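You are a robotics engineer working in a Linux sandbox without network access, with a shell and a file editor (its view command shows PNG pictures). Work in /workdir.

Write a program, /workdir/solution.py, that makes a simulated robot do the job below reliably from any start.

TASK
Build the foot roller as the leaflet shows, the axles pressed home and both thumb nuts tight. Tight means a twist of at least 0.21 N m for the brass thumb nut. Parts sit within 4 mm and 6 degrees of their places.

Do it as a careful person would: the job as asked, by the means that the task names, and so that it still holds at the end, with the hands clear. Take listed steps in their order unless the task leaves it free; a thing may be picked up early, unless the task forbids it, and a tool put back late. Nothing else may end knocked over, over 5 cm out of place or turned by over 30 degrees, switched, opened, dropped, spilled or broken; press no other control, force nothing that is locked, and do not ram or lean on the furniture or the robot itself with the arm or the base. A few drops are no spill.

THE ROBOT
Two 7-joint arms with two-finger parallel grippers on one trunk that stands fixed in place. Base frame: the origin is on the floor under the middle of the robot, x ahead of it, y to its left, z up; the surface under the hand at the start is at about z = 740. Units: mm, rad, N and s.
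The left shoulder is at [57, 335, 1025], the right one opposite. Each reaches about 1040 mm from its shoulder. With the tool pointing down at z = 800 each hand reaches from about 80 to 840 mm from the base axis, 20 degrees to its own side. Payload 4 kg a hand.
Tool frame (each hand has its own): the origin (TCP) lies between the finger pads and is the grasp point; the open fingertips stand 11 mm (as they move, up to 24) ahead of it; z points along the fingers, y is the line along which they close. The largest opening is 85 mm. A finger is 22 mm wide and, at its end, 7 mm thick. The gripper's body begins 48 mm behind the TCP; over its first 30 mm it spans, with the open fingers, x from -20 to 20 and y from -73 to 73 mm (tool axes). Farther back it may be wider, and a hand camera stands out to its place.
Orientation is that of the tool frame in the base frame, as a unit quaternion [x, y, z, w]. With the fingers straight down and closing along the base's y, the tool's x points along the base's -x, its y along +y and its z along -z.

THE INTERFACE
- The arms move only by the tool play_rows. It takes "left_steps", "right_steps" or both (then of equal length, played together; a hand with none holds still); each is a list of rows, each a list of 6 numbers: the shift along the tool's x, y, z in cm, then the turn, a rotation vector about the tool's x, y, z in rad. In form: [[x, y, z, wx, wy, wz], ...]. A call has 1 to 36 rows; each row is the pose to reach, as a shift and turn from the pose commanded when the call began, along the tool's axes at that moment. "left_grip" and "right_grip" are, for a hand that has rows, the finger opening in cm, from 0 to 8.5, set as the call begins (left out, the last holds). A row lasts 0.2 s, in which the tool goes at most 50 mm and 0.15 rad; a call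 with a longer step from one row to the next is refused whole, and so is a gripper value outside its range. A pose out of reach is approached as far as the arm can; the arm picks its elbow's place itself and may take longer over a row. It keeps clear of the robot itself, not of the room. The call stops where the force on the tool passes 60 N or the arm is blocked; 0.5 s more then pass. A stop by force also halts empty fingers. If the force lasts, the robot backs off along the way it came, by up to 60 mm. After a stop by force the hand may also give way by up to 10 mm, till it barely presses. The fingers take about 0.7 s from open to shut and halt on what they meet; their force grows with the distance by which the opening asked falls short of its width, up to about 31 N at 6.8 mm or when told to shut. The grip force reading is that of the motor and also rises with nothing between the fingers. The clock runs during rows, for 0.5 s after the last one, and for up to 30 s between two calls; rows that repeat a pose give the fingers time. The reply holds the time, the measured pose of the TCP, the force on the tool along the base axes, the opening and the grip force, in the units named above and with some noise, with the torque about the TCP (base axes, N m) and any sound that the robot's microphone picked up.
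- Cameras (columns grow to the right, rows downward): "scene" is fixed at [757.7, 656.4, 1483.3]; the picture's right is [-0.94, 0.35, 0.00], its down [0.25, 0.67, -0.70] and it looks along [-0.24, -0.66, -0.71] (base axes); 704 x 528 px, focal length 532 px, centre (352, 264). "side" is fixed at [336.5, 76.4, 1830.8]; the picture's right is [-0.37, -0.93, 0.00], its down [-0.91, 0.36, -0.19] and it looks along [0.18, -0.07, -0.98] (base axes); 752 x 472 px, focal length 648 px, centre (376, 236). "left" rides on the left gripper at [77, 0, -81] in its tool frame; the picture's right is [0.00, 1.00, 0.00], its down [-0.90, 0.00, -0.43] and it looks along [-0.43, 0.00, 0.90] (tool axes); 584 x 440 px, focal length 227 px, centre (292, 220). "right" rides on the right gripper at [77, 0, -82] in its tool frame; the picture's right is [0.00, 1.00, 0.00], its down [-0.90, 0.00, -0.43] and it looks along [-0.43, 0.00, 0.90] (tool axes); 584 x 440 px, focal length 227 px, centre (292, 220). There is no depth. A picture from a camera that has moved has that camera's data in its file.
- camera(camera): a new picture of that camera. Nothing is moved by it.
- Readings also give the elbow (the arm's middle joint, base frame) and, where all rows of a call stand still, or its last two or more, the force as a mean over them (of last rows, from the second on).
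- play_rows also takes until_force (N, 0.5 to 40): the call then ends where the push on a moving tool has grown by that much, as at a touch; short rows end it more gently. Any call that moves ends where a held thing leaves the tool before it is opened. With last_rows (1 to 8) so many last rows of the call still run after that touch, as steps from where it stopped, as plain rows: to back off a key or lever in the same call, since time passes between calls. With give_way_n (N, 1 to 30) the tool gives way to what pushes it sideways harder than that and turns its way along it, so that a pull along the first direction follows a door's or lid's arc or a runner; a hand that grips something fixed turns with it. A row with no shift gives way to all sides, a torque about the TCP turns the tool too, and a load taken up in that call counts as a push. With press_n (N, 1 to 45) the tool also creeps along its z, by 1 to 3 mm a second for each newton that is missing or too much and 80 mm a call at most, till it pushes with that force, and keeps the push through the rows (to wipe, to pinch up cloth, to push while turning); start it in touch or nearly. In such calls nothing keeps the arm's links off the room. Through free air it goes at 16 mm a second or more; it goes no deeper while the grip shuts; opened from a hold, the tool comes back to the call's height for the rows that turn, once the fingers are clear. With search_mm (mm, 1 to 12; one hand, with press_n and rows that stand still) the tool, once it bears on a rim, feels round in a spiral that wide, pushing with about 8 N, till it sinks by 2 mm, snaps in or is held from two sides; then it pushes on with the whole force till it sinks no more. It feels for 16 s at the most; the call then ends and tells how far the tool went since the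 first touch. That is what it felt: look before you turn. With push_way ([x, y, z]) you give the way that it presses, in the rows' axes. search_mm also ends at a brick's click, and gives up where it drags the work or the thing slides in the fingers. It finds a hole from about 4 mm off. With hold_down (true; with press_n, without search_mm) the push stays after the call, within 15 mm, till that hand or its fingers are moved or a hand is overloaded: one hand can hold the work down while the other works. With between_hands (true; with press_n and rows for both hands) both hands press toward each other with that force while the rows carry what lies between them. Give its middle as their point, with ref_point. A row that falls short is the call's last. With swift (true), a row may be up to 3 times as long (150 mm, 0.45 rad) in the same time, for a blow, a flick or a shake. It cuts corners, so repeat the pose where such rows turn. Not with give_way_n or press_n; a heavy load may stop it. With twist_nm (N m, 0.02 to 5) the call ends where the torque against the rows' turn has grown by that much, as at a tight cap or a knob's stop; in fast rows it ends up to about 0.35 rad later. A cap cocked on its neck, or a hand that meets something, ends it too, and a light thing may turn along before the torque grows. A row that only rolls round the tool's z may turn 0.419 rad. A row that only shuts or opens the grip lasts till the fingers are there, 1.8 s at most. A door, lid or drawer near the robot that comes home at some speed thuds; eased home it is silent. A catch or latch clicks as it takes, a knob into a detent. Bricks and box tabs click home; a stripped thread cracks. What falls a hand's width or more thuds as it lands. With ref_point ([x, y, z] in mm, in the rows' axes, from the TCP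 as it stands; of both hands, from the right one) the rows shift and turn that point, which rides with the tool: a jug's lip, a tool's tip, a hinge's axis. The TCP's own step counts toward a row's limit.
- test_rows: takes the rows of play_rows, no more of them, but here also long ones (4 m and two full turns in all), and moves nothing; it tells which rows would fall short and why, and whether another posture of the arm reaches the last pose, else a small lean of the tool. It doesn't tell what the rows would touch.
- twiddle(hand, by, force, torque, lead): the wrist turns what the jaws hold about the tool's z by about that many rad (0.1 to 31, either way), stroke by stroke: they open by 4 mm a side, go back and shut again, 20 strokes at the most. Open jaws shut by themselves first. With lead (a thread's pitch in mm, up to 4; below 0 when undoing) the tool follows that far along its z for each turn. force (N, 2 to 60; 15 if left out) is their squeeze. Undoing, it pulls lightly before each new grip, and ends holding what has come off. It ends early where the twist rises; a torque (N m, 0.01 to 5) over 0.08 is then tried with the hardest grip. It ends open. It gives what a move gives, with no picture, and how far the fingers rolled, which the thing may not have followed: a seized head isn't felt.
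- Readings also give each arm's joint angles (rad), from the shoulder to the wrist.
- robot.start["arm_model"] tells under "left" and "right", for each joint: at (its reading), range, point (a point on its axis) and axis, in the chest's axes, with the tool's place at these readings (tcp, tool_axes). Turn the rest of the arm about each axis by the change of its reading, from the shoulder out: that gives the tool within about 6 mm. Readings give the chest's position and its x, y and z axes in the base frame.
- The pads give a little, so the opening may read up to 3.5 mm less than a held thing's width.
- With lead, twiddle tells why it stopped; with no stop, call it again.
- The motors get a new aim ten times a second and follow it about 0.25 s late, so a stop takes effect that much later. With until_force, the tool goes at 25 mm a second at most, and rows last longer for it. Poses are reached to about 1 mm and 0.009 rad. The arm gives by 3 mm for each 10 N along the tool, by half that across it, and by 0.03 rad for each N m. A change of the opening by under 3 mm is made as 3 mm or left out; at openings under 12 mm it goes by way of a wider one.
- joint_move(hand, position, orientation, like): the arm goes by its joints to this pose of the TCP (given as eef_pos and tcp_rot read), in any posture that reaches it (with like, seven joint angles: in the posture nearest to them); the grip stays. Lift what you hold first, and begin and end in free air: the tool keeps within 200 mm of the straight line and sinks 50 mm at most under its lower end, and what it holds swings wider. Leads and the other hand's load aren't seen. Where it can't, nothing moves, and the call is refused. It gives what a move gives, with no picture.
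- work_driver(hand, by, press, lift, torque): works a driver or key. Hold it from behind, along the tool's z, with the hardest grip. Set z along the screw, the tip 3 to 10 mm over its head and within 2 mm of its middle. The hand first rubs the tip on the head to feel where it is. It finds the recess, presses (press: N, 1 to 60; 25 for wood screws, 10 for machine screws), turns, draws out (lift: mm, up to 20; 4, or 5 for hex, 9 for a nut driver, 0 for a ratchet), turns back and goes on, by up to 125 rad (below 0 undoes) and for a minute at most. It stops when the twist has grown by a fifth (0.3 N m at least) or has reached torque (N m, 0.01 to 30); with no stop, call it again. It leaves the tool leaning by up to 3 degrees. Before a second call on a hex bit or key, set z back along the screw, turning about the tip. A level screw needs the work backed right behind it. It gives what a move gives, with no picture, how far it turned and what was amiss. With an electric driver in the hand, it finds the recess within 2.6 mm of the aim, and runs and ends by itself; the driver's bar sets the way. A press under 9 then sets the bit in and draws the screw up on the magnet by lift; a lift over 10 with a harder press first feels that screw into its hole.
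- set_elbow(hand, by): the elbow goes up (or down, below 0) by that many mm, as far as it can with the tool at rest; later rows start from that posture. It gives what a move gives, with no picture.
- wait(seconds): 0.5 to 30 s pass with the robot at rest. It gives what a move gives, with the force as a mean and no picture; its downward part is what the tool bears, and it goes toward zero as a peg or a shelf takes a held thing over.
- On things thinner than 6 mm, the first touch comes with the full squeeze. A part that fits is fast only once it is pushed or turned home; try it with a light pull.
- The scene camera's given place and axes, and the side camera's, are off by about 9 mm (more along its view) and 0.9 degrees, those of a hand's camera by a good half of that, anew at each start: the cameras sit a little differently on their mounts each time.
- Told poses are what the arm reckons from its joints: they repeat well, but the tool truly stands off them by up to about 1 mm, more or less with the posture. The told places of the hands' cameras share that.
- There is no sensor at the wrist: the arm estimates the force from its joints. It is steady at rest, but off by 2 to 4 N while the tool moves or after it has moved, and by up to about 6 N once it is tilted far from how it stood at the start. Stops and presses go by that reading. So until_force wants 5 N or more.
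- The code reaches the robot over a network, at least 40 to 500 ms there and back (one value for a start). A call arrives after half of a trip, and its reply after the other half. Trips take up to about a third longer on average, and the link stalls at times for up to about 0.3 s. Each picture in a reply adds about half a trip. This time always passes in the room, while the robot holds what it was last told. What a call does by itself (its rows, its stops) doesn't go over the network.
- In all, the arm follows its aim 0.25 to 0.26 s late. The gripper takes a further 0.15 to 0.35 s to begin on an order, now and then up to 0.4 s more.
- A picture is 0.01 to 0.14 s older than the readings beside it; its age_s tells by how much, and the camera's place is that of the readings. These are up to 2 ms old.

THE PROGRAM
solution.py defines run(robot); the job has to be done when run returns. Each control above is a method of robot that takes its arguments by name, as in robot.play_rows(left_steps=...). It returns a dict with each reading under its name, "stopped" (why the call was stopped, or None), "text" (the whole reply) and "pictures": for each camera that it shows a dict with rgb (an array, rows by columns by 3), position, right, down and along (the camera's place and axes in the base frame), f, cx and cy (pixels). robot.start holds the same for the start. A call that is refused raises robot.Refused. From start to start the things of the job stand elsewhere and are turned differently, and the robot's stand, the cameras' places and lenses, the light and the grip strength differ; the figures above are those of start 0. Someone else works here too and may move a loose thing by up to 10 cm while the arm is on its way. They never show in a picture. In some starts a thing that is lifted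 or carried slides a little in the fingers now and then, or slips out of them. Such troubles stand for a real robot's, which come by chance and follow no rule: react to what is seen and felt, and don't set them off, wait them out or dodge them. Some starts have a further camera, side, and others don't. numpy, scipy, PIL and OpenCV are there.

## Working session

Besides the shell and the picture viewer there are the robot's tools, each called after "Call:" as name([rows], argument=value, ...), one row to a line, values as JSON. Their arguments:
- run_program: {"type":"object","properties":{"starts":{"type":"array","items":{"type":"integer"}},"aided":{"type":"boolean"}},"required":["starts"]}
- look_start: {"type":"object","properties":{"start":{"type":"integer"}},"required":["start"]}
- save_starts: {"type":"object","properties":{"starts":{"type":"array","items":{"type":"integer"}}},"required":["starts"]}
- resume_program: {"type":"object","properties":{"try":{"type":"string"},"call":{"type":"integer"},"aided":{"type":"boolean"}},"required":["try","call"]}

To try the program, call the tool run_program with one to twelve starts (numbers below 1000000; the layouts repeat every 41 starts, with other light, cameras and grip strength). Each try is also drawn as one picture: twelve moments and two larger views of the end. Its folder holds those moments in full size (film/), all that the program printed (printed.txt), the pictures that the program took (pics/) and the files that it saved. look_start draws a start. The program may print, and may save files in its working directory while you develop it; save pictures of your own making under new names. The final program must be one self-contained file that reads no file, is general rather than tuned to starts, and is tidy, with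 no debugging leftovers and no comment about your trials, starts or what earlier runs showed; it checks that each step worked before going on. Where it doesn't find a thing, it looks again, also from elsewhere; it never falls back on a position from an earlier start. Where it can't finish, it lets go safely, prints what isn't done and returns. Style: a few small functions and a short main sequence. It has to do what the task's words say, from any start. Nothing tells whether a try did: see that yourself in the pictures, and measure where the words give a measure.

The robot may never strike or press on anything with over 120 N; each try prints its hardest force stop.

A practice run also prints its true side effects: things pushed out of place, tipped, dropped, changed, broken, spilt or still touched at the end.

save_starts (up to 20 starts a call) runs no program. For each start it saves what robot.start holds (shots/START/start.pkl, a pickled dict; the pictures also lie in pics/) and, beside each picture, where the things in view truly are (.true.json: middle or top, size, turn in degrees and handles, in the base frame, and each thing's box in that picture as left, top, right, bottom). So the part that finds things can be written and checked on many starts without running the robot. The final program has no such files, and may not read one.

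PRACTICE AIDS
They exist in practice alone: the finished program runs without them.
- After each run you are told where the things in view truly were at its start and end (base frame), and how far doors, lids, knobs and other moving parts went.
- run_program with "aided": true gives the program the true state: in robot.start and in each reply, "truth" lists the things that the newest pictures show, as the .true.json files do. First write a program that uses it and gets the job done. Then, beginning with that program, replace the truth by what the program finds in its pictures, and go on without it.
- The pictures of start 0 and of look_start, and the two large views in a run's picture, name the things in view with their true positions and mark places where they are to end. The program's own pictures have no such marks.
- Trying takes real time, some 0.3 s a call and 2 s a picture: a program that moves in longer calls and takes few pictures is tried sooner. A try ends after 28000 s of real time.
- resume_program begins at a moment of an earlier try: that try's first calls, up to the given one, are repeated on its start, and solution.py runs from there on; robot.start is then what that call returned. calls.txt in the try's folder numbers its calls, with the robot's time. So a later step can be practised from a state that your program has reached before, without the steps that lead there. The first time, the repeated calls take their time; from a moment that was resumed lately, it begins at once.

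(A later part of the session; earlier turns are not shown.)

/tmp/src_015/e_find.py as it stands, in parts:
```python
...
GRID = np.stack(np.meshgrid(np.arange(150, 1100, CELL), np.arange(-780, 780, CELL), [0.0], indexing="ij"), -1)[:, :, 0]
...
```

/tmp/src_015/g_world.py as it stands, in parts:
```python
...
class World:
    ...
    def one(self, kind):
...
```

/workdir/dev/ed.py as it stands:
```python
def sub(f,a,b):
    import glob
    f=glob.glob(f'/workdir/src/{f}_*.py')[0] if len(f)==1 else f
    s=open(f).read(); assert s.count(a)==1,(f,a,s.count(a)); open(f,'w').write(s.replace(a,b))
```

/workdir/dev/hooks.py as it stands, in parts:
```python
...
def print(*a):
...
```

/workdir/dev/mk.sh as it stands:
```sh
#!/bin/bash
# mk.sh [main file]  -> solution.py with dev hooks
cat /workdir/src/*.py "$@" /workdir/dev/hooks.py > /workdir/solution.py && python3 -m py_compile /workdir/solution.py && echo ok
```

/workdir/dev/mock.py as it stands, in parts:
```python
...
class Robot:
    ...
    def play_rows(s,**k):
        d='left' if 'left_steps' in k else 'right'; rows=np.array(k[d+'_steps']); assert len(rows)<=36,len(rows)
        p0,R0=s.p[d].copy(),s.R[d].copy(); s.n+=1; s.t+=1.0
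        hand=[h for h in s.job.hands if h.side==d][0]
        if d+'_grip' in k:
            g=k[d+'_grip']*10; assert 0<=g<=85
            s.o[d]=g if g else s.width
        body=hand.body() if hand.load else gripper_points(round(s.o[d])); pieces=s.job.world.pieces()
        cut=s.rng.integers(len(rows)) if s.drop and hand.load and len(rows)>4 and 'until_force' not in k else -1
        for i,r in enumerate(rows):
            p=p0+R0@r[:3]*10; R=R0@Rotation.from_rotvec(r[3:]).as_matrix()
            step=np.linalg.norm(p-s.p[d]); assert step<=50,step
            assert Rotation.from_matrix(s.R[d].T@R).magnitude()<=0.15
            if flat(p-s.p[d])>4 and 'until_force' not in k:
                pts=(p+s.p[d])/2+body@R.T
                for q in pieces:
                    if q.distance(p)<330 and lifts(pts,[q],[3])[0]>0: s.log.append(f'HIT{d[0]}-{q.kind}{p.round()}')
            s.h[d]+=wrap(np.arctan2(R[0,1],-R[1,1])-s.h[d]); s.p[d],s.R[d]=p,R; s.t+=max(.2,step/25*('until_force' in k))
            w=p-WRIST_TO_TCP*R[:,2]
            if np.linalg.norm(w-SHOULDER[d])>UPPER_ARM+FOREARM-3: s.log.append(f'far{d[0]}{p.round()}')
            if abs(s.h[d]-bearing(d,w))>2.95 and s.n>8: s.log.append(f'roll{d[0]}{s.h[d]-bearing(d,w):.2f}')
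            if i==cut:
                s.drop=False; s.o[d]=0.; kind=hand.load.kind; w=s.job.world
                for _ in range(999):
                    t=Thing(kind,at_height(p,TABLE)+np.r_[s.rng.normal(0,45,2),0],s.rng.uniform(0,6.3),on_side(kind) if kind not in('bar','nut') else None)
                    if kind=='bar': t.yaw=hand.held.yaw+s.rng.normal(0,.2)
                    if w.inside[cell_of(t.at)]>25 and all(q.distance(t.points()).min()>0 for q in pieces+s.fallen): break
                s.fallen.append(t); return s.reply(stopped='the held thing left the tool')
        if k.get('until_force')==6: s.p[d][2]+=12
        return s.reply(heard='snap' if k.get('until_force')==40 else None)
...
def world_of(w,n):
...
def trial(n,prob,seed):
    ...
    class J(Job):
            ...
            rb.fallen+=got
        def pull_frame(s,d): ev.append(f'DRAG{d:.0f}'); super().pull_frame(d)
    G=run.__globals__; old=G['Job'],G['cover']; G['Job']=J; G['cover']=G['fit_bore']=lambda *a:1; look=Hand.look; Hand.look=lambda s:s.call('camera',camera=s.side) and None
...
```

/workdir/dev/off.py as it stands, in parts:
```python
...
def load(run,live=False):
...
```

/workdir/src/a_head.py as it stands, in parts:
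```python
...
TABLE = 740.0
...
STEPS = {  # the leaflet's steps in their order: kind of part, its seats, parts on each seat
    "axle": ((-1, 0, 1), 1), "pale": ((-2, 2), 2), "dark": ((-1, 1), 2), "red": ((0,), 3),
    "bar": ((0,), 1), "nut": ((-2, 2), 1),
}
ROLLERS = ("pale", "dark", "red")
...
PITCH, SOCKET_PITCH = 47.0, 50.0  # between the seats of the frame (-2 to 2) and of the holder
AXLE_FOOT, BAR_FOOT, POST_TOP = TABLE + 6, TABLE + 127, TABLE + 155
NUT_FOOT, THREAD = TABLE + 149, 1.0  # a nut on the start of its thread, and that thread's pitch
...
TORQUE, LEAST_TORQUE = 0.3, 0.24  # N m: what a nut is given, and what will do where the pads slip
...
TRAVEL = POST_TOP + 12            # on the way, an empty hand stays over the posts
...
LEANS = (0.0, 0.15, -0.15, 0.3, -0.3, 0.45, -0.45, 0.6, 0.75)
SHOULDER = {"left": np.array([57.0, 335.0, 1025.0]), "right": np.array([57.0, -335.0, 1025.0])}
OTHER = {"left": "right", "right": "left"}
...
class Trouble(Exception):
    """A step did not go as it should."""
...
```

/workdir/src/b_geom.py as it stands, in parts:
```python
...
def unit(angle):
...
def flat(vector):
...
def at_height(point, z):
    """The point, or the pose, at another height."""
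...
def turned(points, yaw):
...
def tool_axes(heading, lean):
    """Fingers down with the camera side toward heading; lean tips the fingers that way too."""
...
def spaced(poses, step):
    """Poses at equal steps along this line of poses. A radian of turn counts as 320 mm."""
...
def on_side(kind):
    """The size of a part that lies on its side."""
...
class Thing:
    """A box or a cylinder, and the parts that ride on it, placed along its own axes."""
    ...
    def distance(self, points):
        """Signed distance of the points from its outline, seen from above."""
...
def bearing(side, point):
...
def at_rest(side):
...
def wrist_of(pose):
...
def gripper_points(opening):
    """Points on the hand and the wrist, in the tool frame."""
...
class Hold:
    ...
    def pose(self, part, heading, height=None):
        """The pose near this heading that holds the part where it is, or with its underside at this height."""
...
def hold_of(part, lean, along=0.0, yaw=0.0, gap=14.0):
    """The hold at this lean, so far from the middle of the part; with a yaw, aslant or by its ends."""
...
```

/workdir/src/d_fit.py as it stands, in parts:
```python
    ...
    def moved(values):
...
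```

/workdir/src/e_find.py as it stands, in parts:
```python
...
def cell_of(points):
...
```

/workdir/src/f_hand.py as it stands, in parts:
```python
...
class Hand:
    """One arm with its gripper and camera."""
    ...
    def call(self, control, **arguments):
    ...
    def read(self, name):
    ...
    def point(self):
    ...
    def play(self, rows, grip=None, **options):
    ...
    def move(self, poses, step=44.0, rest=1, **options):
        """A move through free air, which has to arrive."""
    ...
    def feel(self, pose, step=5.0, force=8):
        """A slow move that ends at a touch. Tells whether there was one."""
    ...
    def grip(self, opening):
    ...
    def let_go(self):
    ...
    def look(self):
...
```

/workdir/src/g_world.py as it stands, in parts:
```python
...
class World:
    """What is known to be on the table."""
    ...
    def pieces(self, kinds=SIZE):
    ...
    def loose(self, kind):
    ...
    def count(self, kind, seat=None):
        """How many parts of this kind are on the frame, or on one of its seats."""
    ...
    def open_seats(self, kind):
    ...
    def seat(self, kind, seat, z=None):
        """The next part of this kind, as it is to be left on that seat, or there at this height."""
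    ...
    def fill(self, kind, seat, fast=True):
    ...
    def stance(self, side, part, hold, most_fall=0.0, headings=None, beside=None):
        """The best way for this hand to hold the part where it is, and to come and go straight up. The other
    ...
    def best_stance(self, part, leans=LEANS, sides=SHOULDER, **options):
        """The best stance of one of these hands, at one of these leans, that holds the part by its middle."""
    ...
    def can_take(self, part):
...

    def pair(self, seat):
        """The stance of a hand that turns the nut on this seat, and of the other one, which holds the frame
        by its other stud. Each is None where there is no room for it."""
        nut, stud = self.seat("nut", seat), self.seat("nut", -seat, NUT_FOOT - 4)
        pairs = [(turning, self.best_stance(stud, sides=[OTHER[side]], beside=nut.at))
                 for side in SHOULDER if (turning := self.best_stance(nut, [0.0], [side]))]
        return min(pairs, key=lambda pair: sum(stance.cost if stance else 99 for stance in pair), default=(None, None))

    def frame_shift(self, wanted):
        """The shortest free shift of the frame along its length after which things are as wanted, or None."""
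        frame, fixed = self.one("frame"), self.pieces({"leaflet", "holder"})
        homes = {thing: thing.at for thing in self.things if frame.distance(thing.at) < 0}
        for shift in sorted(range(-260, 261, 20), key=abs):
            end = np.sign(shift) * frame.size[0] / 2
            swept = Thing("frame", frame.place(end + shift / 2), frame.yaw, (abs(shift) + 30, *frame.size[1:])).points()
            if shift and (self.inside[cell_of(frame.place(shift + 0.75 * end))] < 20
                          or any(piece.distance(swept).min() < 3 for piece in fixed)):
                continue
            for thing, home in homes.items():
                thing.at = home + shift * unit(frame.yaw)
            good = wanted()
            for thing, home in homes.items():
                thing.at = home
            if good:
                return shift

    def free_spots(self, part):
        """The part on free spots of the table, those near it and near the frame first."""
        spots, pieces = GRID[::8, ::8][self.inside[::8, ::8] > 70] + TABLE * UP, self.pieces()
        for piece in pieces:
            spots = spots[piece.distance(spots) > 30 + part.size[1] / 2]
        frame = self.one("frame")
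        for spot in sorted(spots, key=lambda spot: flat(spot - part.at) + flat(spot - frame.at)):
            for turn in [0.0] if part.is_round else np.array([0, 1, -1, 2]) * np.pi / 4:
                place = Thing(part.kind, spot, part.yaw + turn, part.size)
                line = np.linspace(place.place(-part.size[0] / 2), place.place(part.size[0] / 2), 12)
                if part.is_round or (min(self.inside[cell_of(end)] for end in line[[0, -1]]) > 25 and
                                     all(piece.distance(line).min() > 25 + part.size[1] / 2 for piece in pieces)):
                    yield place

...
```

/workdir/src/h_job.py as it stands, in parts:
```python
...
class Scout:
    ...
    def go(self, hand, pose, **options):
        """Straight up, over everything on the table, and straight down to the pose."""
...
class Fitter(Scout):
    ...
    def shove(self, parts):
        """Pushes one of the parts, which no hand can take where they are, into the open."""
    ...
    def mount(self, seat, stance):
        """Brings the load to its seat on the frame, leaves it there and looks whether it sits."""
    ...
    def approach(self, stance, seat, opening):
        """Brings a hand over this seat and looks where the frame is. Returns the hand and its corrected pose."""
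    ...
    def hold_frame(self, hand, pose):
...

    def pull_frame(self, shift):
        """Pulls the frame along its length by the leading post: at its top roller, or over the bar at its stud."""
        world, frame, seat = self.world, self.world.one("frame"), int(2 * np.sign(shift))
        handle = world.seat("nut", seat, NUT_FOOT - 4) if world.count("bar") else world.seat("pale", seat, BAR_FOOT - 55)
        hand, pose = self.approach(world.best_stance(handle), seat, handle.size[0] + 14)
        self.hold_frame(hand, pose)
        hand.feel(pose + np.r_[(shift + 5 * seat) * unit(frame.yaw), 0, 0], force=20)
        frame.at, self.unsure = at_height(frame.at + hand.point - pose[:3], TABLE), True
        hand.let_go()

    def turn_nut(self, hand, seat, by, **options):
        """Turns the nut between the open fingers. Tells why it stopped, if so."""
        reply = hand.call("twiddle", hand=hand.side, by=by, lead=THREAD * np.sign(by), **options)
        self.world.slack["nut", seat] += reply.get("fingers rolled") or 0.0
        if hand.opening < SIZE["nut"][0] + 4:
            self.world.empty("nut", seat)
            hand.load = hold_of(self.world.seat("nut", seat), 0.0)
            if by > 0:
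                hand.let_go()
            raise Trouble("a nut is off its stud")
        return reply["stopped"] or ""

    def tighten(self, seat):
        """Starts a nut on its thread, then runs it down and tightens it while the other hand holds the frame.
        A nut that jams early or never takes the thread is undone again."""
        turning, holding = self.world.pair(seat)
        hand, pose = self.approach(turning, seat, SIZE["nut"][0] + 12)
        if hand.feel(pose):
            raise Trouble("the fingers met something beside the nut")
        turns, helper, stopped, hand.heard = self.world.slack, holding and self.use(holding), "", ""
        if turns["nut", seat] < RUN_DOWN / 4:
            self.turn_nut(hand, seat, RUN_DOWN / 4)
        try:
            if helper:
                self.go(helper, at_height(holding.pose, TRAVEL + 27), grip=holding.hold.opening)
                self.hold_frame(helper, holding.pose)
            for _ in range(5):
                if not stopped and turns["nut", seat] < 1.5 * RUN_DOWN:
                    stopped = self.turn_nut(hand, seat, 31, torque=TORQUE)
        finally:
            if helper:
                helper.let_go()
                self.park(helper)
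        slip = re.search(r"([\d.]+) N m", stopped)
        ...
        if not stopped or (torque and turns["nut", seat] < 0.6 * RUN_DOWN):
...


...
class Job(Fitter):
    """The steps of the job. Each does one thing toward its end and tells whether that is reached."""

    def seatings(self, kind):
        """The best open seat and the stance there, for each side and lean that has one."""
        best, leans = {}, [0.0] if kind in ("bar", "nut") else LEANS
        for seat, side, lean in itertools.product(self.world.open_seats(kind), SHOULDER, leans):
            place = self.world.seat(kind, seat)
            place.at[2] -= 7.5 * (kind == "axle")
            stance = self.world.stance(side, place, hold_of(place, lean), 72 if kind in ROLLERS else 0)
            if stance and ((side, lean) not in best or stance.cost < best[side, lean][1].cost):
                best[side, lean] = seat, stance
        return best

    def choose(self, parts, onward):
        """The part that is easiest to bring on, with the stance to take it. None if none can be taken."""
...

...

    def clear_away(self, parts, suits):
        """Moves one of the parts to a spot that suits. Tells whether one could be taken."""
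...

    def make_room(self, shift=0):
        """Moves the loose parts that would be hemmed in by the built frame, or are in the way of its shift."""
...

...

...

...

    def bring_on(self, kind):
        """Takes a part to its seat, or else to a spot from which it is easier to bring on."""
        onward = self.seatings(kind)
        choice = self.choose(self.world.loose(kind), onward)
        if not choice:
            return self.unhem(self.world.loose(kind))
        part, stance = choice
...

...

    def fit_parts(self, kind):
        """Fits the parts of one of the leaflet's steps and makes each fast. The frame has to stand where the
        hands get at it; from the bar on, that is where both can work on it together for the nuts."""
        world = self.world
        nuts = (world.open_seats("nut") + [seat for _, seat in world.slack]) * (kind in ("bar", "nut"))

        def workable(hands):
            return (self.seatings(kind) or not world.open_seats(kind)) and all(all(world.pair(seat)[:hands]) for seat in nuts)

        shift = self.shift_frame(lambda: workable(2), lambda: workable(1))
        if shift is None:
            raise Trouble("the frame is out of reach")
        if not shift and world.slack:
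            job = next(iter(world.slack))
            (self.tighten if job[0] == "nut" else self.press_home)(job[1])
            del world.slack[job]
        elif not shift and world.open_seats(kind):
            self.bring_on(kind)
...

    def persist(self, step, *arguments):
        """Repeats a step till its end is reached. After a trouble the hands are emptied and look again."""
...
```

```bash
cd /workdir && ls dev/world*.pkl; cat > dev/t22.py <<'E'
import sys; sys.path.insert(0,'/workdir/dev')
from mock import *
def rooms(side,pose,other):
    arm=np.linspace(SHOULDER[OTHER[side]],other,16)[:,None,:2]; a=b=999
    for step in spaced([pose,at_rest(side)],80):
        own=np.linspace(SHOULDER[side],wrist_of(step),16)[:,:2]
        hand=(step[:3]-other+gripper_points(50)@tool_axes(*step[3:]).T)[:,:2]
        a=min(a,np.linalg.norm(own-arm,axis=-1).min()); b=min(b,np.linalg.norm(hand,axis=-1).min())
    return a,b
for n in map(int,sys.argv[1:]):
    w=World(); world_of(w,n); f=w.one('frame'); print(n,f.at[:2],round(f.yaw,2),'holder',w.one('holder').at[:2])
    for seat in(-2,2):
        nut,stud=w.seat('nut',seat),w.seat('nut',-seat,NUT_FOOT-4)
        for side in SHOULDER:
            if not w.best_stance(nut,[0.],[side]): continue
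            out=[]
            for lean in LEANS+(-.6,-.75,.9,1.1):
                c=[(min(r[0]-160,r[1]-125),r,st) for h in bearing(OTHER[side],stud.at)+np.arange(-10,11)*np.pi/12 if (st:=w.stance(OTHER[side],stud,hold_of(stud,lean),headings=[h])) for r in [rooms(OTHER[side],st.pose,nut.at)]]
                if c: b=max(c,key=lambda x:x[0]); out.append(f'{lean}:{b[1][0]:.0f}/{b[1][1]:.0f}')
            print('  ',seat,nut.at[:2].round(),side,*out)
E
OMP_NUM_THREADS=1 python3 dev/t22.py 1 17 22 28 30 2 10
```

```text
dev/world0.pkl
dev/world1.pkl
dev/world11.pkl
dev/world15.pkl
dev/world16.pkl
dev/world2.pkl
dev/world22.pkl
dev/world28.pkl
dev/world34.pkl
dev/world36.pkl
dev/world6.pkl
dev/world9.pkl
1 [749.68 176.72] 2.6 holder [714. -63.]
   2 [669. 225.] left 0.75:256/113
17 [ 600. -152.] 1.17 holder [ 567. -459.]
   -2 [ 563. -239.] right 0.15:214/123 -0.15:229/146 0.3:261/127 -0.3:282/162 0.45:299/143 -0.45:327/174 0.6:369/158 0.75:407/175 -0.6:369/174 -0.75:407/175
   2 [637. -65.] right 0.3:18/81 -0.3:14/105 0.45:23/56 -0.45:23/56 0.6:58/80 0.75:96/79 -0.6:52/51 -0.75:89/45
22 [ 526.73 -196.69] 2.93 holder [ 678. -264.]
   -2 [ 619. -216.] right 0.0:79/132 0.15:125/121 -0.15:125/121 0.3:164/128 -0.3:171/123 0.45:203/142 -0.45:215/125 0.6:242/156 0.75:284/123 -0.6:174/170 -0.75:284/123 0.9:285/116 1.1:315/117
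   2 [ 435. -177.] left 0.0:79/38 0.15:107/35 -0.15:107/50 0.3:120/36 -0.3:132/57 0.45:150/37 -0.45:151/62 0.6:182/43 0.75:199/51 -0.6:161/64 -0.75:160/64 0.9:215/59 1.1:226/65
   2 [ 435. -177.] right 0.45:189/72 -0.45:189/83 0.6:217/75 0.75:268/86 -0.6:220/85 -0.75:268/101
28 [ 631.75 -240.26] 0.07 holder [ 549. -363.]
   -2 [ 538. -247.] right 0.6:140/73 0.75:248/92 -0.75:248/99
   2 [ 726. -234.] right 0.3:110/120 -0.3:110/120 0.45:155/121 -0.45:155/121 0.6:171/142 0.75:205/147 -0.6:197/122 -0.75:236/123
30 [ 709. -232.] 3.0 holder [ 683.67 -420.  ]
   2 [ 616. -219.] right
2 [ 692.4  -220.06] 0.25 holder [ 648. -360.]
   -2 [ 601. -243.] right 0.75:223/96
10 [ 603. -171.] 2.88 holder [ 542. -364.]
   -2 [ 694. -195.] right 0.0:87/130 0.15:134/121 -0.15:134/125 0.3:181/128 -0.3:181/128 0.45:221/145 -0.45:226/132 0.6:213/155 0.75:194/176 -0.6:268/136 -0.75:307/140 0.9:310/122 1.1:343/123
   2 [ 512. -147.] left 0.0:87/46 0.15:119/37 -0.15:121/60 0.3:143/44 -0.3:155/70 0.45:168/47 -0.45:169/77 0.6:204/56 0.75:221/53 -0.6:182/78 -0.75:194/80 0.9:246/55 1.1:277/60
   2 [ 512. -147.] right 0.45:113/42 0.6:166/45 0.75:221/53 -0.6:167/65 -0.75:226/71
```

```bash
cd /workdir && grep -h "until_force': 40" runs/01[45]*/log.txt | grep -v press_home | sed -E "s/.* F\[[^,]*,[^,]*, ([-0-9.]*)\].* g([0-9.]*) (.{0,22}).*/\1 g\2 \3/" | tr '\n' '|' | cut -c1-1500; cat > dev/e10.py <<'E'

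def run(robot):
    job=Job(robot); h=job.hands[0]
    def yaw():
        h.look(); return [(t['name'][:10],t['centre'][:2],t['yaw']) for t in h.readings.get('truth',[]) if 'bar' in t['name']]
    def show(tag,r,j0): print(tag,str(r['stopped'])[:60],'rolled',round(float(h.read('joint angles')[6]-j0),3),r.get('fingers rolled'),'z',h.point[2],'F',h.read('contact_force'),'T',h.read('wrist_torque')[2],'o',h.opening,r.get('heard'),yaw())
    def roll(tag,by,n,**o):
        j0=h.read('joint angles')[6]; show(tag,h.play([[0,0,0,0,0,by*max(k,0)/n] for k in range(-5,n+1)],**o),j0)
    print(yaw(),h.read('joint angles'))
    show('tw',h.call('twiddle',hand='left',by=31,lead=1.0),0)
    print(h.read('joint angles'))
    for t in (.05,.1,.2):
        roll(f'air-{t}',-.3,6,twist_nm=t); roll(f'air+{t}',.3,6,twist_nm=t)
    for k in range(3):
        z=h.point[2]
        h.grip(0); roll('press',.6,24,press_n=12,twist_nm=.3); h.grip(41); h.move(at_height(h.pose,z))
    h.grip(0); roll('undo',-.6,24,press_n=12,twist_nm=.21); h.grip(41); h.move(at_height(h.pose,z))
    h.grip(0); roll('undo',-.6,24,press_n=12,twist_nm=.27); h.grip(41)
E
bash dev/mk.sh dev/e10.py
```

```text
20.5 g30.6 {'heard': 'snap'}|19.8 g31.0 {'heard': 'snap'}|21.3 g29.6 {'heard': 'snap'}|18.1 g36.1 {'heard': 'snap'}|18.1 g35.4 {'heard': 'snap'}|22.3 g36.4 {'heard': 'snap'}|22.8 g22.5 {'heard': 'snap'}|14.0 g22.9 {'heard': 'snap'}|17.5 g23.2 {'heard': 'snap'}|16.0 g19.9 {'heard': 'snap'}|17.3 g19.4 {'heard': 'snap'}|24.3 g37.4 {'heard': 'snap'}|22.3 g37.6 {'heard': 'snap'}|23.6 g37.7 {'heard': 'snap'}|18.7 g27.6 {'heard': 'snap'}|17.1 g28.1 {'heard': 'snap'}|16.6 g28.2 {'heard': 'snap'}|23.7 g42.8 {'heard': 'snap'}|24.6 g42.7 {'heard': 'snap'}|18.7 g29.3 {'heard': 'snap'}|17.8 g29.6 {'heard': 'snap'}|19.4 g29.1 {'heard':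 'snap'}|20.7 g34.4 {'heard': 'snap'}|21.0 g33.5 {'heard': 'snap'}|24.2 g33.9 {'heard': 'snap'}|17.4 g25.1 {'heard': 'snap'}|17.5 g24.4 {'heard': 'snap'}|27.4 g35.7 {'heard': 'snap'}|23.4 g35.8 {'heard': 'snap'}|27.0 g35.8 {'heard': 'snap'}|14.7 g22.5 {'heard': 'snap'}|14.0 g22.9 {'heard': 'snap'}|19.0 g22.9 {'heard': 'snap'}|21.1 g36.8 {'heard': 'snap'}|21.6 g36.6 {'heard': 'snap'}|17.5 g20.7 {'heard': 'snap'}|16.4 g21.0 {'heard': 'snap'}|18.4 g21.1 {'heard': 'snap'}|24.4 g40.3 {'heard': 'snap'}|23.7 g40.1 {'heard': 'snap'}|
ok
```

Call:
resume_program(try="015_start3", call=444, aided=true)

```text
start 3: the program ran to its end; ended at 1093 s after 39 calls; force stops 0; side effects: none; picture: runs/017_start3/film.png
truly, at the start (base frame, mm): foot roller frame middle [572.0, 29.0, 817.0], turned -96.0 degrees; wooden side bar middle [449.0, 55.0, 748.0], turned -88.0 degrees; pale ribbed roller middle [466.0, 245.0, 767.0], turned 5.0 degrees; pale ribbed roller middle [556.0, 461.0, 767.0], turned -159.0 degrees; pale ribbed roller middle [564.0, 256.0, 767.0], turned -92.0 degrees; pale ribbed roller middle [468.0, 313.0, 767.0], turned 89.0 degrees; dark knobbed roller middle [548.0, 351.0, 767.0], turned 107.0 degrees; dark knobbed roller middle [685.0, 210.0, 767.0], turned 118.0 degrees; dark knobbed roller middle [674.0, 103.0, 767.0], turned -165.0 degrees; dark knobbed roller middle [455.0, 494.0, 767.0], turned -18.0 degrees; red fluted roller middle [452.0, -163.0, 758.0], turned 135.0 degrees; red fluted roller middle [729.0, -57.0, 758.0], turned 15.0 degrees; red fluted roller middle [552.0, -201.0, 758.0], turned 57.0 degrees; steel axle middle [705.0, -185.0, 812.0], turned -175.0 degrees; steel axle middle [710.0, -235.0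, 812.0], turned -175.0 degrees; steel axle middle [714.0, -285.0, 812.0], turned -175.0 degrees
truly, at the end (base frame, mm): foot roller frame middle [544.0, 38.0, 817.0], turned -115.0 degrees; wooden side bar middle [545.0, 39.0, 875.0], turned -114.0 degrees; pale ribbed roller middle [505.0, -47.0, 785.0], turned -19.0 degrees; pale ribbed roller middle [583.0, 125.0, 785.0], turned 90.0 degrees; pale ribbed roller middle [504.0, -47.0, 839.0], turned -150.0 degrees; pale ribbed roller middle [583.0, 125.0, 839.0], turned 23.0 degrees; dark knobbed roller middle [563.0, 82.0, 785.0], turned 27.0 degrees; dark knobbed roller middle [525.0, -4.0, 785.0], turned 104.0 degrees; dark knobbed roller middle [564.0, 82.0, 839.0], turned -126.0 degrees; red fluted roller middle [544.0, 39.0, 847.0], turned 5.0 degrees; red fluted roller middle [545.0, 39.0, 812.0], turned 58.0 degrees; red fluted roller middle [545.0, 39.0, 776.0], turned 90.0 degrees; steel axle middle [525.0, -4.0, 813.0], turned -147.0 degrees; steel axle middle [564.0, 81.0, 813.0], turned -149.0 degrees; steel axle middle [544.0, 38.0, 813.0], turned -163.0 degrees; brass thumb nut middle [505.0, -47.0, 895.0], turned 154.0 degrees
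[1] [('wooden sid', [573.0, 32.0], -97.0)] [-0.035  0.85  -0.833  1.262  0.611  1.271  2.911]
[3] tw it turns too hard, or the strokes slip, at about 0.43 N m rolled -1.232 10.961 z 910.6 F [0.2 1.7 0.1] T -0.27 o 41.9 None [('wooden sid', [544.0, 39.0], -114.0)]
[3] [ 0.518  0.712  0.29   1.283 -0.218  1.175 -1.232]
[5] air-0.05 stopped in row 9 (left hand): the torque grew by the amount  rolled -0.033 None z 910.7 F [-0.6  0.8  0.3] T -0.41 o 41.9 None [('wooden sid', [544.0, 39.0], -114.0)]
[7] air+0.05 stopped in row 9 (left hand): the torque grew by the amount  rolled 0.057 None z 910.8 F [-1.1 -0.8 -1.2] T -0.3 o 41.9 None [('wooden sid', [544.0, 39.0], -114.0)]
[9] air-0.1 None rolled -0.265 None z 910.6 F [-1.1  1.   1.7] T -0.32 o 41.9 None [('wooden sid', [544.0, 39.0], -114.0)]
[11] air+0.1 stopped in row 10 (left hand): the torque grew by the amount rolled 0.078 None z 910.5 F [-0.5  0.7  0.7] T -0.2 o 41.9 None [('wooden sid', [544.0, 39.0], -114.0)]
[13] air-0.2 None rolled -0.261 None z 910.6 F [0.  1.1 1. ] T -0.21 o 41.9 None [('wooden sid', [544.0, 39.0], -114.0)]
[15] air+0.2 None rolled 0.263 None z 910.5 F [-1.1  1.1  0.6] T -0.3 o 41.9 None [('wooden sid', [544.0, 39.0], -114.0)]
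[18] press stopped in row 15 (left hand): the torque grew by the amount rolled 0.175 None z 908.7 F [-0.7 -0.3 -0.2] T -0.35 o 26.5 None [('wooden sid', [544.0, 39.0], -114.0)]
[23] press stopped in row 9 (left hand): the torque grew by the amount  rolled 0.021 None z 910.8 F [-0.6 -1.5  2.2] T -0.16 o 26.8 None [('wooden sid', [544.0, 39.0], -114.0)]
[28] press stopped in row 9 (left hand): the torque grew by the amount  rolled 0.005 None z 910.8 F [-1.5  0.4  1.4] T -0.33 o 26.8 None [('wooden sid', [544.0, 39.0], -114.0)]
[33] undo stopped in row 9 (left hand): the torque grew by the amount  rolled -0.024 None z 910.4 F [-1.3  0.7  1.8] T 0.03 o 26.8 None [('wooden sid', [545.0, 39.0], -114.0)]
[38] undo stopped in row 9 (left hand): the torque grew by the amount  rolled -0.026 None z 909.9 F [-0.2  1.   1.4] T -0.03 o 26.8 None [('wooden sid', [545.0, 39.0], -114.0)]
```

```bash
cd /workdir && python3 dev/lg.py 015_start6 479 497 170
```

```text
479 t915.8 l g/mount p[525.6, 107.3, 941.0] h-0.974 l-0.004 F[0.7, 0.8, -0.1] o27.2 g22.6
480 look #133
481 t917.5 l mount p[526.3, 109.5, 939.5] h-0.974 l-0.002 F[0.9, -0.7, 0.4] o27.2 g22.4
482 t921.2 l feel/lower_onto/mount {'until_force': 8} p[525.8, 108.9, 920.5] h-0.974 l0.004 F[-0.3, 0.8, 5.3] o27.2 g22.5
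483 t923.2 l feel/lower_onto/mount {'until_force': 8} p[525.5, 108.6, 914.7] h-0.974 l0.001 F[0.9, -0.2, 2.3] o26.5 g22.6 {'stopped': "stopped in row 6 (left hand): FORCE
484 t924.6 l grip/let_go/mount {'left_grip': 3.85} p[525.5, 108.6, 914.7] h-0.974 l0.001 F[0.9, -0.1, 1.6] o39.1 g0.0
485 t925.7 l rise/mount p[525.4, 108.9, 956.9] h-0.974 l0.003 F[-0.1, -2.1, 0.8] o39.1 g0.0
486 look #134
487 t929.0 l g/approach {'left_grip': 8.5} p[487.5, 293.9, 947.9] h-0.098 l0.002 F[1.8, -2.2, 1.9] o85.3 g0.1
488 t930.3 l g/approach {'left_grip': 8.5} p[487.7, 293.3, 946.7] h-0.090 l-0.004 F[-0.1, -2.4, 0.7] o85.3 g0.1
489 look #135
490 t933.0 l approach/tighten/_tighten2 {'left_grip': 3.9} p[488.7, 293.6, 937.2] h-0.100 l-0.000 F[0.8, 0.1, 1.2] o39.1 g0.1
491 t935.1 l feel/tighten/_tighten2 {'until_force': 8} p[489.1, 293.8, 914.3] h-0.090 l0.002 F[1.1, -0.2, 1.9] o39.1 g0.1
492 t1000.9 l tighten/_tighten2 {'by': 31, 'lead': 1.0, 'torque': 0.3} p[489.2, 293.5, 913.9] h-3.941 l-0.006 F[1.2, -0.4, 1.7] o42.2 g0.1 {'fingers rolled': 16.406, 'str
493 t1060.8 l tighten/_tighten2 {'by': 31, 'lead': 1.0, 'torque': 0.3} p[488.5, 294.4, 913.0] h-3.952 l-0.002 F[-1.4, 2.1, -0.3] o42.2 g0.0 {'fingers rolled': 12.566, 'st
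494 t1133.8 l tighten/_tighten2 {'by': 31, 'lead': 1.0, 'torque': 0.3} p[488.6, 294.6, 912.6] h-3.953 l0.002 F[1.6, -1.7, 1.4] o42.2 g0.1 {'fingers rolled': 15.708, 'stro
495 t1193.4 l tighten/_tighten2 {'by': 31, 'lead': 1.0, 'torque': 0.3} p[489.0, 294.6, 912.0] h-3.960 l0.013 F[1.3, 1.4, 1.9] o42.2 g0.1 {'fingers rolled': 12.566, 'strok
496 t1265.7 l tighten/_tighten2 {'by': 31, 'lead': 1.0, 'torque': 0.3} p[488.7, 295.5, 911.6] h-3.801 l0.025 F[0.0, -1.4, 3.5] o42.2 g0.2 {'fingers rolled': 15.533, 'stro
497 t1325.3 l tighten/_tighten2 {'by': 31, 'lead': 1.0, 'torque': 0.3} p[488.4, 296.3, 911.3] h-3.806 l0.018 F[-0.7, -1.7, 1.6] o42.2 g0.1 {'fingers rolled': 12.566, 'str
```

```bash
cd /workdir && cat > dev/e11.py <<'E'

def run(robot):
    job=Job(robot); h=job.hands[0]; p=h.pose
    h.move(at_height(p,p[2]+4),step=2); h.grip(0); print(h.point,h.read('contact_force'))
    for k in range(6):
        h.play([[0,0,.1,0,0,0]]+[[0,0,.2,0,0,0]]*2); print(k,h.point,h.read('contact_force'))
    h.grip(41); print(h.point,h.read('contact_force')); h.move(p,step=2)
    for by in (15,12,6):
        r=h.call('twiddle',hand='left',by=by,lead=1.0); print(r['stopped'],r.get('fingers rolled'),h.point,h.read('joint angles'))
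E
bash dev/mk.sh dev/e11.py
```

```text
ok
```

Call:
resume_program(try="015_start6", call=484, aided=true)

```text
start 6: the program ran to its end; ended at 1097 s after 14 calls; force stops 0; side effects: none; picture: runs/018_start6/film.png
truly, at the start (base frame, mm): foot roller frame middle [505.0, 201.0, 817.0], turned -78.0 degrees; wooden side bar middle [348.0, 163.0, 748.0], turned -83.0 degrees; pale ribbed roller middle [385.0, 359.0, 767.0], turned 103.0 degrees; pale ribbed roller middle [424.0, 227.0, 767.0], turned -86.0 degrees; pale ribbed roller middle [441.0, 568.0, 767.0], turned 136.0 degrees; pale ribbed roller middle [281.0, 357.0, 767.0], turned 120.0 degrees; dark knobbed roller middle [530.0, 427.0, 767.0], turned -78.0 degrees; dark knobbed roller middle [619.0, 218.0, 767.0], turned -157.0 degrees; dark knobbed roller middle [275.0, 589.0, 767.0], turned 22.0 degrees; dark knobbed roller middle [289.0, 425.0, 767.0], turned 69.0 degrees; red fluted roller middle [593.0, -160.0, 758.0], turned 149.0 degrees; red fluted roller middle [457.0, -88.0, 758.0], turned 115.0 degrees; red fluted roller middle [591.0, -271.0, 758.0], turned -43.0 degrees; steel axle middle [645.0, -18.0, 812.0], turned -168.0 degrees; steel axle middle [655.0, -66.0, 812.0], turned -168.0 degrees; steel axle middle [666.0, -115.0, 812.0], turned -168.0 degrees
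truly, at the end (base frame, mm): foot roller frame middle [508.0, 201.0, 817.0], turned -78.0 degrees; wooden side bar middle [509.0, 202.0, 875.0], turned -78.0 degrees; pale ribbed roller middle [528.0, 109.0, 839.0], turned 61.0 degrees; pale ribbed roller middle [527.0, 110.0, 785.0], turned -78.0 degrees; pale ribbed roller middle [489.0, 293.0, 785.0], turned 64.0 degrees; pale ribbed roller middle [489.0, 292.0, 839.0], turned 38.0 degrees; dark knobbed roller middle [518.0, 155.0, 839.0], turned -154.0 degrees; dark knobbed roller middle [518.0, 154.0, 785.0], turned 153.0 degrees; dark knobbed roller middle [498.0, 247.0, 785.0], turned -107.0 degrees; dark knobbed roller middle [499.0, 247.0, 839.0], turned -31.0 degrees; red fluted roller middle [508.0, 201.0, 812.0], turned 114.0 degrees; red fluted roller middle [508.0, 201.0, 776.0], turned 87.0 degrees; red fluted roller middle [509.0, 201.0, 847.0], turned 33.0 degrees; steel axle middle [508.0, 201.0, 813.0], turned -153.0 degrees; steel axle middle [517.0, 155.0, 813.0], turned 161.0 degrees; steel axle middle [498.0, 247.0, 813.0], turned -106.0 degrees
[2] [525.3 108.8 918.5] [ 0.4 -1.   1.8]
[3] 0 [525.4 108.8 918.4] [-0.6 -0.4  5.3]
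[4] 1 [525.4 108.8 918.4] [-1.4  0.1  8.7]
[5] 2 [525.4 108.8 918.4] [-2.1  0.5 11.9]
[6] 3 [525.5 108.8 918.2] [-2.9  0.8 14.8]
[7] 4 [525.6 108.2 917.4] [-3.3  1.3 16.5]
[8] 5 [526.2 107.8 914.1] [-3.4  0.5 14.6]
[9] [526.1 107.8 914.1] [-0.5 -0.8  1.2]
[12] None 14.992 [526.7 108.4 911.4] [ 0.     0.742 -0.799  1.456  0.564  1.166  2.529]
[13] None 12.008 [526.8 109.2 908.9] [ 0.038  0.702 -0.693  1.477  0.48   1.108  2.028]
[14] None 6.004 [526.3 108.9 907.9] [ 0.072  0.686 -0.628  1.48   0.431  1.091  1.78 ]
```

```bash
cd /workdir && cat > /tmp/p4.py <<'E'
import sys,re; sys.path.insert(0,'/workdir/dev')
from ed import sub
sub('b','''def crowding(side, pose, other):
    """The cost of how near this arm, on its way from rest to the pose, comes to the other arm,
    whose hand stands upright at that point and rolls."""''','''def sidestep(side, pose):
    """The pose, raised and halfway to the arm's own side. A hand comes and goes by it while the other is at work."""
    return np.r_[pose[0], (pose[1] + SHOULDER[side][1]) / 2, TRAVEL + 50, pose[3:]]


def crowding(side, pose, other):
    """The cost of how near this arm, on its way from rest to the pose, comes to the other arm,
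    whose hand stands upright at that point and rolls."""''')
sub('b','spaced([pose, at_rest(side)], 80)','spaced([pose, sidestep(side, pose), at_rest(side)], 60)')
sub('h','''                self.go(helper, at_height(holding.pose, TRAVEL + 27), grip=holding.hold.opening)
''','''                for pose in (sidestep(helper.side, holding.pose), at_height(holding.pose, TRAVEL + 27)):
                    self.go(helper, pose, grip=holding.hold.opening)
''')
sub('h','''                helper.let_go()
''','''                helper.let_go()
                self.go(helper, sidestep(helper.side, helper.pose), rest=0)
''')
sub('a','TORQUE, LEAST_TORQUE = 0.3, 0.24','TORQUE, LEAST_TORQUE = 0.45, 0.3')
E
python3 /tmp/p4.py; tail -3 runs/018_start6/calls.txt; python3 - <<'E'
import pickle
rec=pickle.load(open('/workdir/runs/015_start6/rec.pkl','rb'))
M={r['side']:[round(float(x),2) for x in r['mount']] for r in rec}
open('/workdir/dev/e12.py','w').write('''
def run(robot):
    job=Job(robot); w=job.world; M=%r
    for h in job.hands: h.mount[:]=M[h.side]
    w.inside=np.full(GRID.shape[:2],200.)
    w.things=[Thing('frame',[508,201,TABLE],np.radians(-78),parts=[Thing('post',[s*PITCH,0,0]) for s in(-2,2)])]
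    for k,(seats,n) in STEPS.items():
        for s in seats*n: w.fill(k,s)
    w.slack['nut',2]=33.
    park=job.park; Hand.let_go,lg=(lambda s:1/0),Hand.let_go
    tn=job.turn_nut
    def tn2(*a,**k): r=tn(*a,**k); print(r,w.slack,job.hands[1].heard); return r
    job.turn_nut=tn2
    try: job.tighten(2)
    except ZeroDivisionError: pass
    h=job.hands[1]
    def roll(tag,by,n,**o):
        j0=h.read('joint angles')[6]; r=h.play([[0,0,0,0,0,by*k/n] for k in range(1,n+1)],**o)
        print(tag,o,str(r['stopped'])[:18],'rolled',round(float(h.read('joint angles')[6]-j0),3),'T',h.read('wrist_torque')[2],'o',h.opening,h.read('finger_force'),r.get('heard') or '')
    print(h.read('joint angles'))
    roll('air',-1.2,4); roll('air',.2,4)
    for t in (.03,.06,.1): roll('air',.15,6,twist_nm=t)
    h.grip(0)
    for t in (.15,.2,.25,.3,.35,.4):
        roll('nut',.2,12,twist_nm=t); h.grip(41); roll('air',.05,2); h.grip(0)
    h.grip(41)
'''%M)
E
bash dev/mk.sh dev/e12.py
```

```text
496 1005.3 s twiddle
497 1063.7 s twiddle
498 1096.4 s twiddle
ok
```

Call:
resume_program(try="018_start6", call=498, aided=true)

```text
start 6: the program ran to its end; ended at 1235 s after 45 calls; force stops 0; side effects: rol base is still touched; rol nut2 is still touched; picture: runs/019_start6/film.png
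truly, at the start (base frame, mm): foot roller frame middle [505.0, 201.0, 817.0], turned -78.0 degrees; wooden side bar middle [348.0, 163.0, 748.0], turned -83.0 degrees; pale ribbed roller middle [385.0, 359.0, 767.0], turned 103.0 degrees; pale ribbed roller middle [424.0, 227.0, 767.0], turned -86.0 degrees; pale ribbed roller middle [441.0, 568.0, 767.0], turned 136.0 degrees; pale ribbed roller middle [281.0, 357.0, 767.0], turned 120.0 degrees; dark knobbed roller middle [530.0, 427.0, 767.0], turned -78.0 degrees; dark knobbed roller middle [619.0, 218.0, 767.0], turned -157.0 degrees; dark knobbed roller middle [275.0, 589.0, 767.0], turned 22.0 degrees; dark knobbed roller middle [289.0, 425.0, 767.0], turned 69.0 degrees; red fluted roller middle [593.0, -160.0, 758.0], turned 149.0 degrees; red fluted roller middle [457.0, -88.0, 758.0], turned 115.0 degrees; red fluted roller middle [591.0, -271.0, 758.0], turned -43.0 degrees; steel axle middle [645.0, -18.0, 812.0], turned -168.0 degrees; steel axle middle [655.0, -66.0, 812.0], turned -168.0 degrees; steel axle middle [666.0, -115.0, 812.0], turned -168.0 degrees
truly, at the end (base frame, mm): foot roller frame middle [503.0, 201.0, 817.0], turned -77.0 degrees; wooden side bar middle [503.0, 201.0, 875.0], turned -76.0 degrees; pale ribbed roller middle [526.0, 109.0, 839.0], turned 62.0 degrees; pale ribbed roller middle [525.0, 109.0, 785.0], turned -77.0 degrees; pale ribbed roller middle [483.0, 292.0, 785.0], turned 65.0 degrees; pale ribbed roller middle [482.0, 291.0, 839.0], turned 39.0 degrees; dark knobbed roller middle [515.0, 154.0, 839.0], turned -153.0 degrees; dark knobbed roller middle [514.0, 154.0, 785.0], turned 155.0 degrees; dark knobbed roller middle [492.0, 246.0, 785.0],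 turned -106.0 degrees; dark knobbed roller middle [493.0, 246.0, 839.0], turned -30.0 degrees; red fluted roller middle [504.0, 200.0, 812.0], turned 116.0 degrees; red fluted roller middle [504.0, 200.0, 776.0], turned 88.0 degrees; steel axle middle [514.0, 155.0, 813.0], turned 162.0 degrees; brass thumb nut middle [525.0, 109.0, 889.0], turned -171.0 degrees; brass thumb nut middle [491.0, 292.0, 897.0], turned 99.0 degrees; foot roller leaflet middle [759.0, 445.0, 873.0], turned -75.0 degrees
[14] it turns too hard, or the strokes slip, at about 0.38 N m {('nut', 2): 40.575} 
[14] [ 0.843  0.916  0.25   0.845 -0.204  1.408 -1.391]
[15] air {} None rolled 0.838 T -0.03 o 42.2 0.1 
[16] air {} None rolled -0.187 T -0.12 o 42.2 0.1 
[17] air {'twist_nm': 0.03} stopped in row 3 ( rolled -0.035 T -0.07 o 42.2 0.0 
[18] air {'twist_nm': 0.06} stopped in row 6 ( rolled -0.134 T 0.0 o 42.2 0.1 
[19] air {'twist_nm': 0.1} None rolled -0.136 T -0.05 o 42.2 0.0 
[21] nut {'twist_nm': 0.15} stopped in row 2 ( rolled 0.0 T -0.07 o 27.9 22.6 
[23] air {} None rolled -0.048 T -0.05 o 40.8 0.0 
[25] nut {'twist_nm': 0.2} None rolled -0.183 T -0.04 o 27.5 22.7 
[27] air {} None rolled -0.047 T -0.09 o 40.8 0.1 
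[29] nut {'twist_nm': 0.25} stopped in row 7 ( rolled -0.096 T -0.07 o 26.9 22.6 
[31] air {} None rolled -0.042 T -0.06 o 41.1 0.0 
[33] nut {'twist_nm': 0.3} stopped in row 2 ( rolled -0.003 T -0.04 o 27.2 22.7 
[35] air {} None rolled -0.045 T -0.06 o 41.1 0.0 
[37] nut {'twist_nm': 0.35} None rolled -0.18 T 0.11 o 27.9 23.2 
[39] air {} None rolled -0.037 T -0.01 o 41.1 0.1 
[41] nut {'twist_nm': 0.4} None rolled -0.187 T -0.1 o 27.2 22.5 
[43] air {} None rolled -0.05 T 0.0 o 41.5 0.0
```

```bash
cd /workdir && cat > /tmp/p5.py <<'E'
import sys,re; sys.path.insert(0,'/workdir/dev')
from ed import sub
s=open('/workdir/src/g_world.py').read()
a=s.index('    def frame_shift(self'); b=s.index('    def free_spots(self')
s=s[:a]+'''    def workable(self, kind, hands):
        """Whether a hand gets at the frame for this step, and from the bar on so many at once for each nut."""
        nuts = (self.open_seats("nut") + [seat for _, seat in self.slack]) * (kind in ("bar", "nut"))
        return (self.seatings(kind) or not self.open_seats(kind)) and all(all(self.pair(seat)[:hands]) for seat in nuts)

    def bare(self):
        """The table without its loose parts."""
        return replace(self, things=[thing for thing in self.things if thing.kind not in STEPS])

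    def with_frame(self, moved):
        """The table with the frame, and what lies on it, at this other place."""
        frame = self.one("frame")
        return replace(self, things=[
            replace(thing, at=moved.place(*turned(thing.at - frame.at, -frame.yaw)), yaw=thing.yaw + moved.yaw - frame.yaw)
            if frame.distance(thing.at) < 0 else thing for thing in self.things])

    def frame_move(self, wish):
        """The shortest way to lead the frame by a post, along its length or round its other post, after which
        the table meets the wish: the seat of that post and the frame's places on the way. None if there is none."""
        if wish(self):
            return 0, []
        frame = self.one("frame")
        fixed = self.pieces({"leaflet", "holder"}) + [thing for thing in self.things
                                                      if thing.is_fallen and frame.distance(thing.at) > 0]

        def led(seat, turn, steps):
            yaw, arm = frame.yaw + turn * steps, seat * (PITCH + (0 if turn else 10 * steps))
            return replace(frame, at=frame.place(-seat * PITCH) + arm * unit(yaw), yaw=yaw)

        def room(board):
            points = board.points()
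            return np.array([piece.distance(points).min() for piece in fixed] + [self.inside[cell_of(points)].min()])

        least = np.minimum(room(frame) - 2, 8)
        ways = list(itertools.product((-2, 2), [0.0] if self.count("bar") else (0.0, 0.09, -0.09)))
        for steps in range(1, 14):
            ways = [way for way in ways if all(room(led(*way, steps + 0.7)) > least)]
            for seat, turn in ways:
                if all(wish(self.with_frame(led(seat, turn, steps + more))) for more in (0, 0.7)):
                    return seat, [led(seat, turn, step + 0.7) for step in range(steps + 1)]

'''+s[b:]
s=s.replace('''    def pair(self, seat):''','''    def seatings(self, kind):
        """The best open seat for this kind of part and the stance there, for each side and lean that has one."""
        best, leans = {}, [0.0] if kind in ("bar", "nut") else LEANS
        for seat, side, lean in itertools.product(self.open_seats(kind), SHOULDER, leans):
            place = self.seat(kind, seat)
            place.at[2] -= 7.5 * (kind == "axle")
            stance = self.stance(side, place, hold_of(place, lean), 72 if kind in ROLLERS else 0)
            if stance and ((side, lean) not in best or stance.cost < best[side, lean][1].cost):
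                best[side, lean] = seat, stance
        return best

    def pair(self, seat):''')
open('/workdir/src/g_world.py','w').write(s)
s=open('/workdir/src/h_job.py').read()
def cut(a,b,new):
    global s
    s=s[:s.index(a)]+new+s[s.index(b):]
cut('    def seatings(self','    def choose(self','')
cut('    def pull_frame(self','    def turn_nut(self','''    def lead_frame(self, seat, places):
        """Slides the frame through these places by a post: at its top roller, or over the bar at its stud."""
        world, frame = self.world, self.world.one("frame")
        handle = world.seat("nut", seat, NUT_FOOT - 4) if world.count("bar") else world.seat("pale", seat, BAR_FOOT - 55)
        hand, pose = self.approach(world.best_stance(handle), seat, handle.size[0] + 14)
        self.hold_frame(hand, pose)
        stuck = hand.feel([pose + np.r_[place.place(seat * PITCH) - frame.place(seat * PITCH), 0, 0] for place in places], force=15)
        frame.at, frame.yaw, self.unsure = places[-1].at, places[-1].yaw, True
        hand.let_go()
        if stuck:
            raise Trouble("the frame does not slide")

''')
cut('    def make_room(self','    def bring_on(self','''    def make_room(self, places=()):
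        """Moves the loose parts that would be hemmed in by the built frame, or are in its way to these places."""
        frame = places[-1] if places else self.world.one("frame")

        def free(part):
            built = Thing("frame", frame.at, frame.yaw, (260, 52, 146) if part.kind == "nut" else (224, 36, 146))
            later = World(self.world.pieces({"leaflet", "holder"}) + [built], self.world.inside)
            return (all(place.distance(part.points()).min() > 25 for place in places) and
                    (later.can_take(part) if part.kind != "bar" or part.is_fallen else later.best_stance(part, [0.0])))

        return not self.clear_away([thing for thing in self.world.things if thing.kind in STEPS and not free(thing)], free)

    def move_frame(self, seat, places):
        if self.make_room(places):
            self.lead_frame(seat, places)

    def unhem(self, kind):
        """Makes room round a part of this kind: moves the frame or a loose neighbour, or else pushes the part."""
        def freed(world):
            return [part for part in world.loose(kind) if world.bare().can_take(part)]

        move = self.world.frame_move(freed)
        if move and move[1]:
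            return self.move_frame(*move)
        for part in freed(self.world):
            def gap(thing):
                return thing.distance(part.points()).min()

            near = [thing for thing in self.world.things if thing.kind in STEPS and thing is not part and gap(thing) < 70]
            if any(self.clear_away([thing], lambda place: gap(place) > 90) for thing in sorted(near, key=gap)):
                return
        self.shove(self.world.loose(kind))

''')
s=s.replace('onward = self.seatings(kind)','onward = self.world.seatings(kind)').replace('return self.unhem(self.world.loose(kind))','return self.unhem(kind)')
cut('    def fit_parts(self','    def persist(self','''    def fit_parts(self, kind):
        """Fits the parts of one of the leaflet's steps and makes each fast, with the frame where the hands get at it."""
        world = self.world
        move = world.frame_move(lambda then: then.workable(kind, 2)) or world.frame_move(lambda then: then.workable(kind, 1))
        if not move:
            raise Trouble("the frame is out of reach")
        if move[1]:
            self.move_frame(*move)
        elif world.slack:
            job = next(iter(world.slack))
            (self.tighten if job[0] == "nut" else self.press_home)(job[1])
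            del world.slack[job]
        elif world.open_seats(kind):
            self.bring_on(kind)
        return not (world.open_seats(kind) or world.slack)

''')
s=s.replace('stopped = self.turn_nut(hand, seat, 31, torque=TORQUE)','stopped = self.turn_nut(hand, seat, 31, torque=TORQUE if helper else LEAST_TORQUE)')
open('/workdir/src/h_job.py','w').write(s)
m='/workdir/dev/mock.py'
sub(m,"""def pull_frame(s,d): ev.append(f'DRAG{d:.0f}'); super().pull_frame(d)""","""def lead_frame(s,seat,P):
            f=s.world.one('frame'); ev.append(f'SWING{P[-1].yaw-f.yaw:.1f}' if P[-1].yaw!=f.yaw else f'DRAG{flat(P[-1].at-f.at):.0f}')
            new=s.world.with_frame(P[-1]).things; super().lead_frame(seat,P); s.world.things=new""")
sub(m,"""                s.fallen.append(t);""","""                fr=w.one('frame')
                if kind=='axle' and s.rng.random()<.25:
                    for _ in range(999):
                        t=Thing(kind,fr.place(s.rng.uniform(-110,110),s.rng.uniform(-25,25),18),s.rng.uniform(0,6.3) if s.rng.random()<.5 else fr.yaw+s.rng.normal(0,.2),on_side(kind))
                        if all(q.distance(t.points()).min()>0 for q in pieces if q.top>760): break
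                elif t.is_lying:
                    way=unit(t.yaw+np.pi/2)*3
                    for _ in range(s.rng.integers(50)):
                        u=replace(t,at=t.at+way)
                        if w.inside[cell_of(u.at)]>25 and all(q.distance(u.points()).min()>0 for q in pieces+s.fallen): t=u
                        else: break
                s.fallen.append(t);""")
E
python3 /tmp/p5.py; cat > dev/m40.sh <<'E'
export OMP_NUM_THREADS=1; cd /workdir; (timeout 570 python3 dev/mock.py --short "$@" $(seq 0 19) > /tmp/a.txt 2>&1 & timeout 570 python3 dev/mock.py --short "$@" $(seq 20 39) > /tmp/b.txt 2>&1; wait); cat /tmp/a.txt /tmp/b.txt | sed -E 's/ cpu[0-9]+ sim[0-9]+ n[0-9]+//; s/ T[lr]\(-0.45,0.[0-9]\)//g' | cut -c1-300 | tr '\n' '|'
E
bash dev/m40.sh
```

```text
0  |1 la~0.75!2.2 DRAG134 SWING0.2 DOWNn Tl(0.75,2.8) DOWNn Tl(0.75,5.6)  |2 DOWNn DRAG74 SWING0.2 Tr(0.75,3.0) rn?3.1 Tr(0.75,3.0)  |3 DOWNn  |4 DOWNn  |5 DOWNn  |6 DOWNn ln?3.0  |7  |8 rn?3.1  |9 DRAG114  |10 SWING-0.2 Tr(0.75,1.4) Tl(-0.3,1.9)  |11 Tl(-0.3,1.0)  |12 DOWNn  |13 DRAG34 rn?3.1  |14 rn?3.0  |15 DOWNb rn?3.0  |16 DRAG34 Tr(-0.3,1.6) DOWNn  |17 DOWNb SWING0.2  |18  |19  |20 ln?3.0  |21 Tr(-0.3,1.1)  |22 SWING0.2 Tr(0.6,1.5) DOWNn Tr(0.6,2.8)  |23 DOWNn  |24 DRAG34 Tr(0.6,1.6) Tr(0.75,3.1)  |25 DOWNn  |26 DOWNn DOWNn  |27 DRAG34 rn?3.1 Tl(-0.3,2.2) rn?3.1 Tr(-0.3,1.0)  |28 rp~0.75v18!1.3 DOWNd Tr(ALONE) Tr(0.75,2.2)  |29 ra~0.3!1.2 DOWNb DRAG174 Tl(0.45,2.4) DOWNn Tl(0.6,1.5)  |30 DOWNn DOWNn DRAG254 Tr(0.6,1.5) Tr(0.75,3.2)  |31 ra~0.45!1.4 DOWNb DRAG154 Tl(0.75,3.2) DOWNn Tl(0.6,1.5)  |32  |33  |34 DOWNb  |35 DOWNn  |36 lp~0.6v37!1.2 DOWNp lp~0.6!1.0 DOWNb DRAG174 Tr(-0.3,1.9) Tl(-0.45,1.4)  |37 SWING0.5 Tr(-0.3,0.8) DOWNn ln?3.1  |38  ['Trouble: there is no free spot for the bar.',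 'Stopped after too many attempts. Not done: axle on seat -1 is missing;'] |39  |
```

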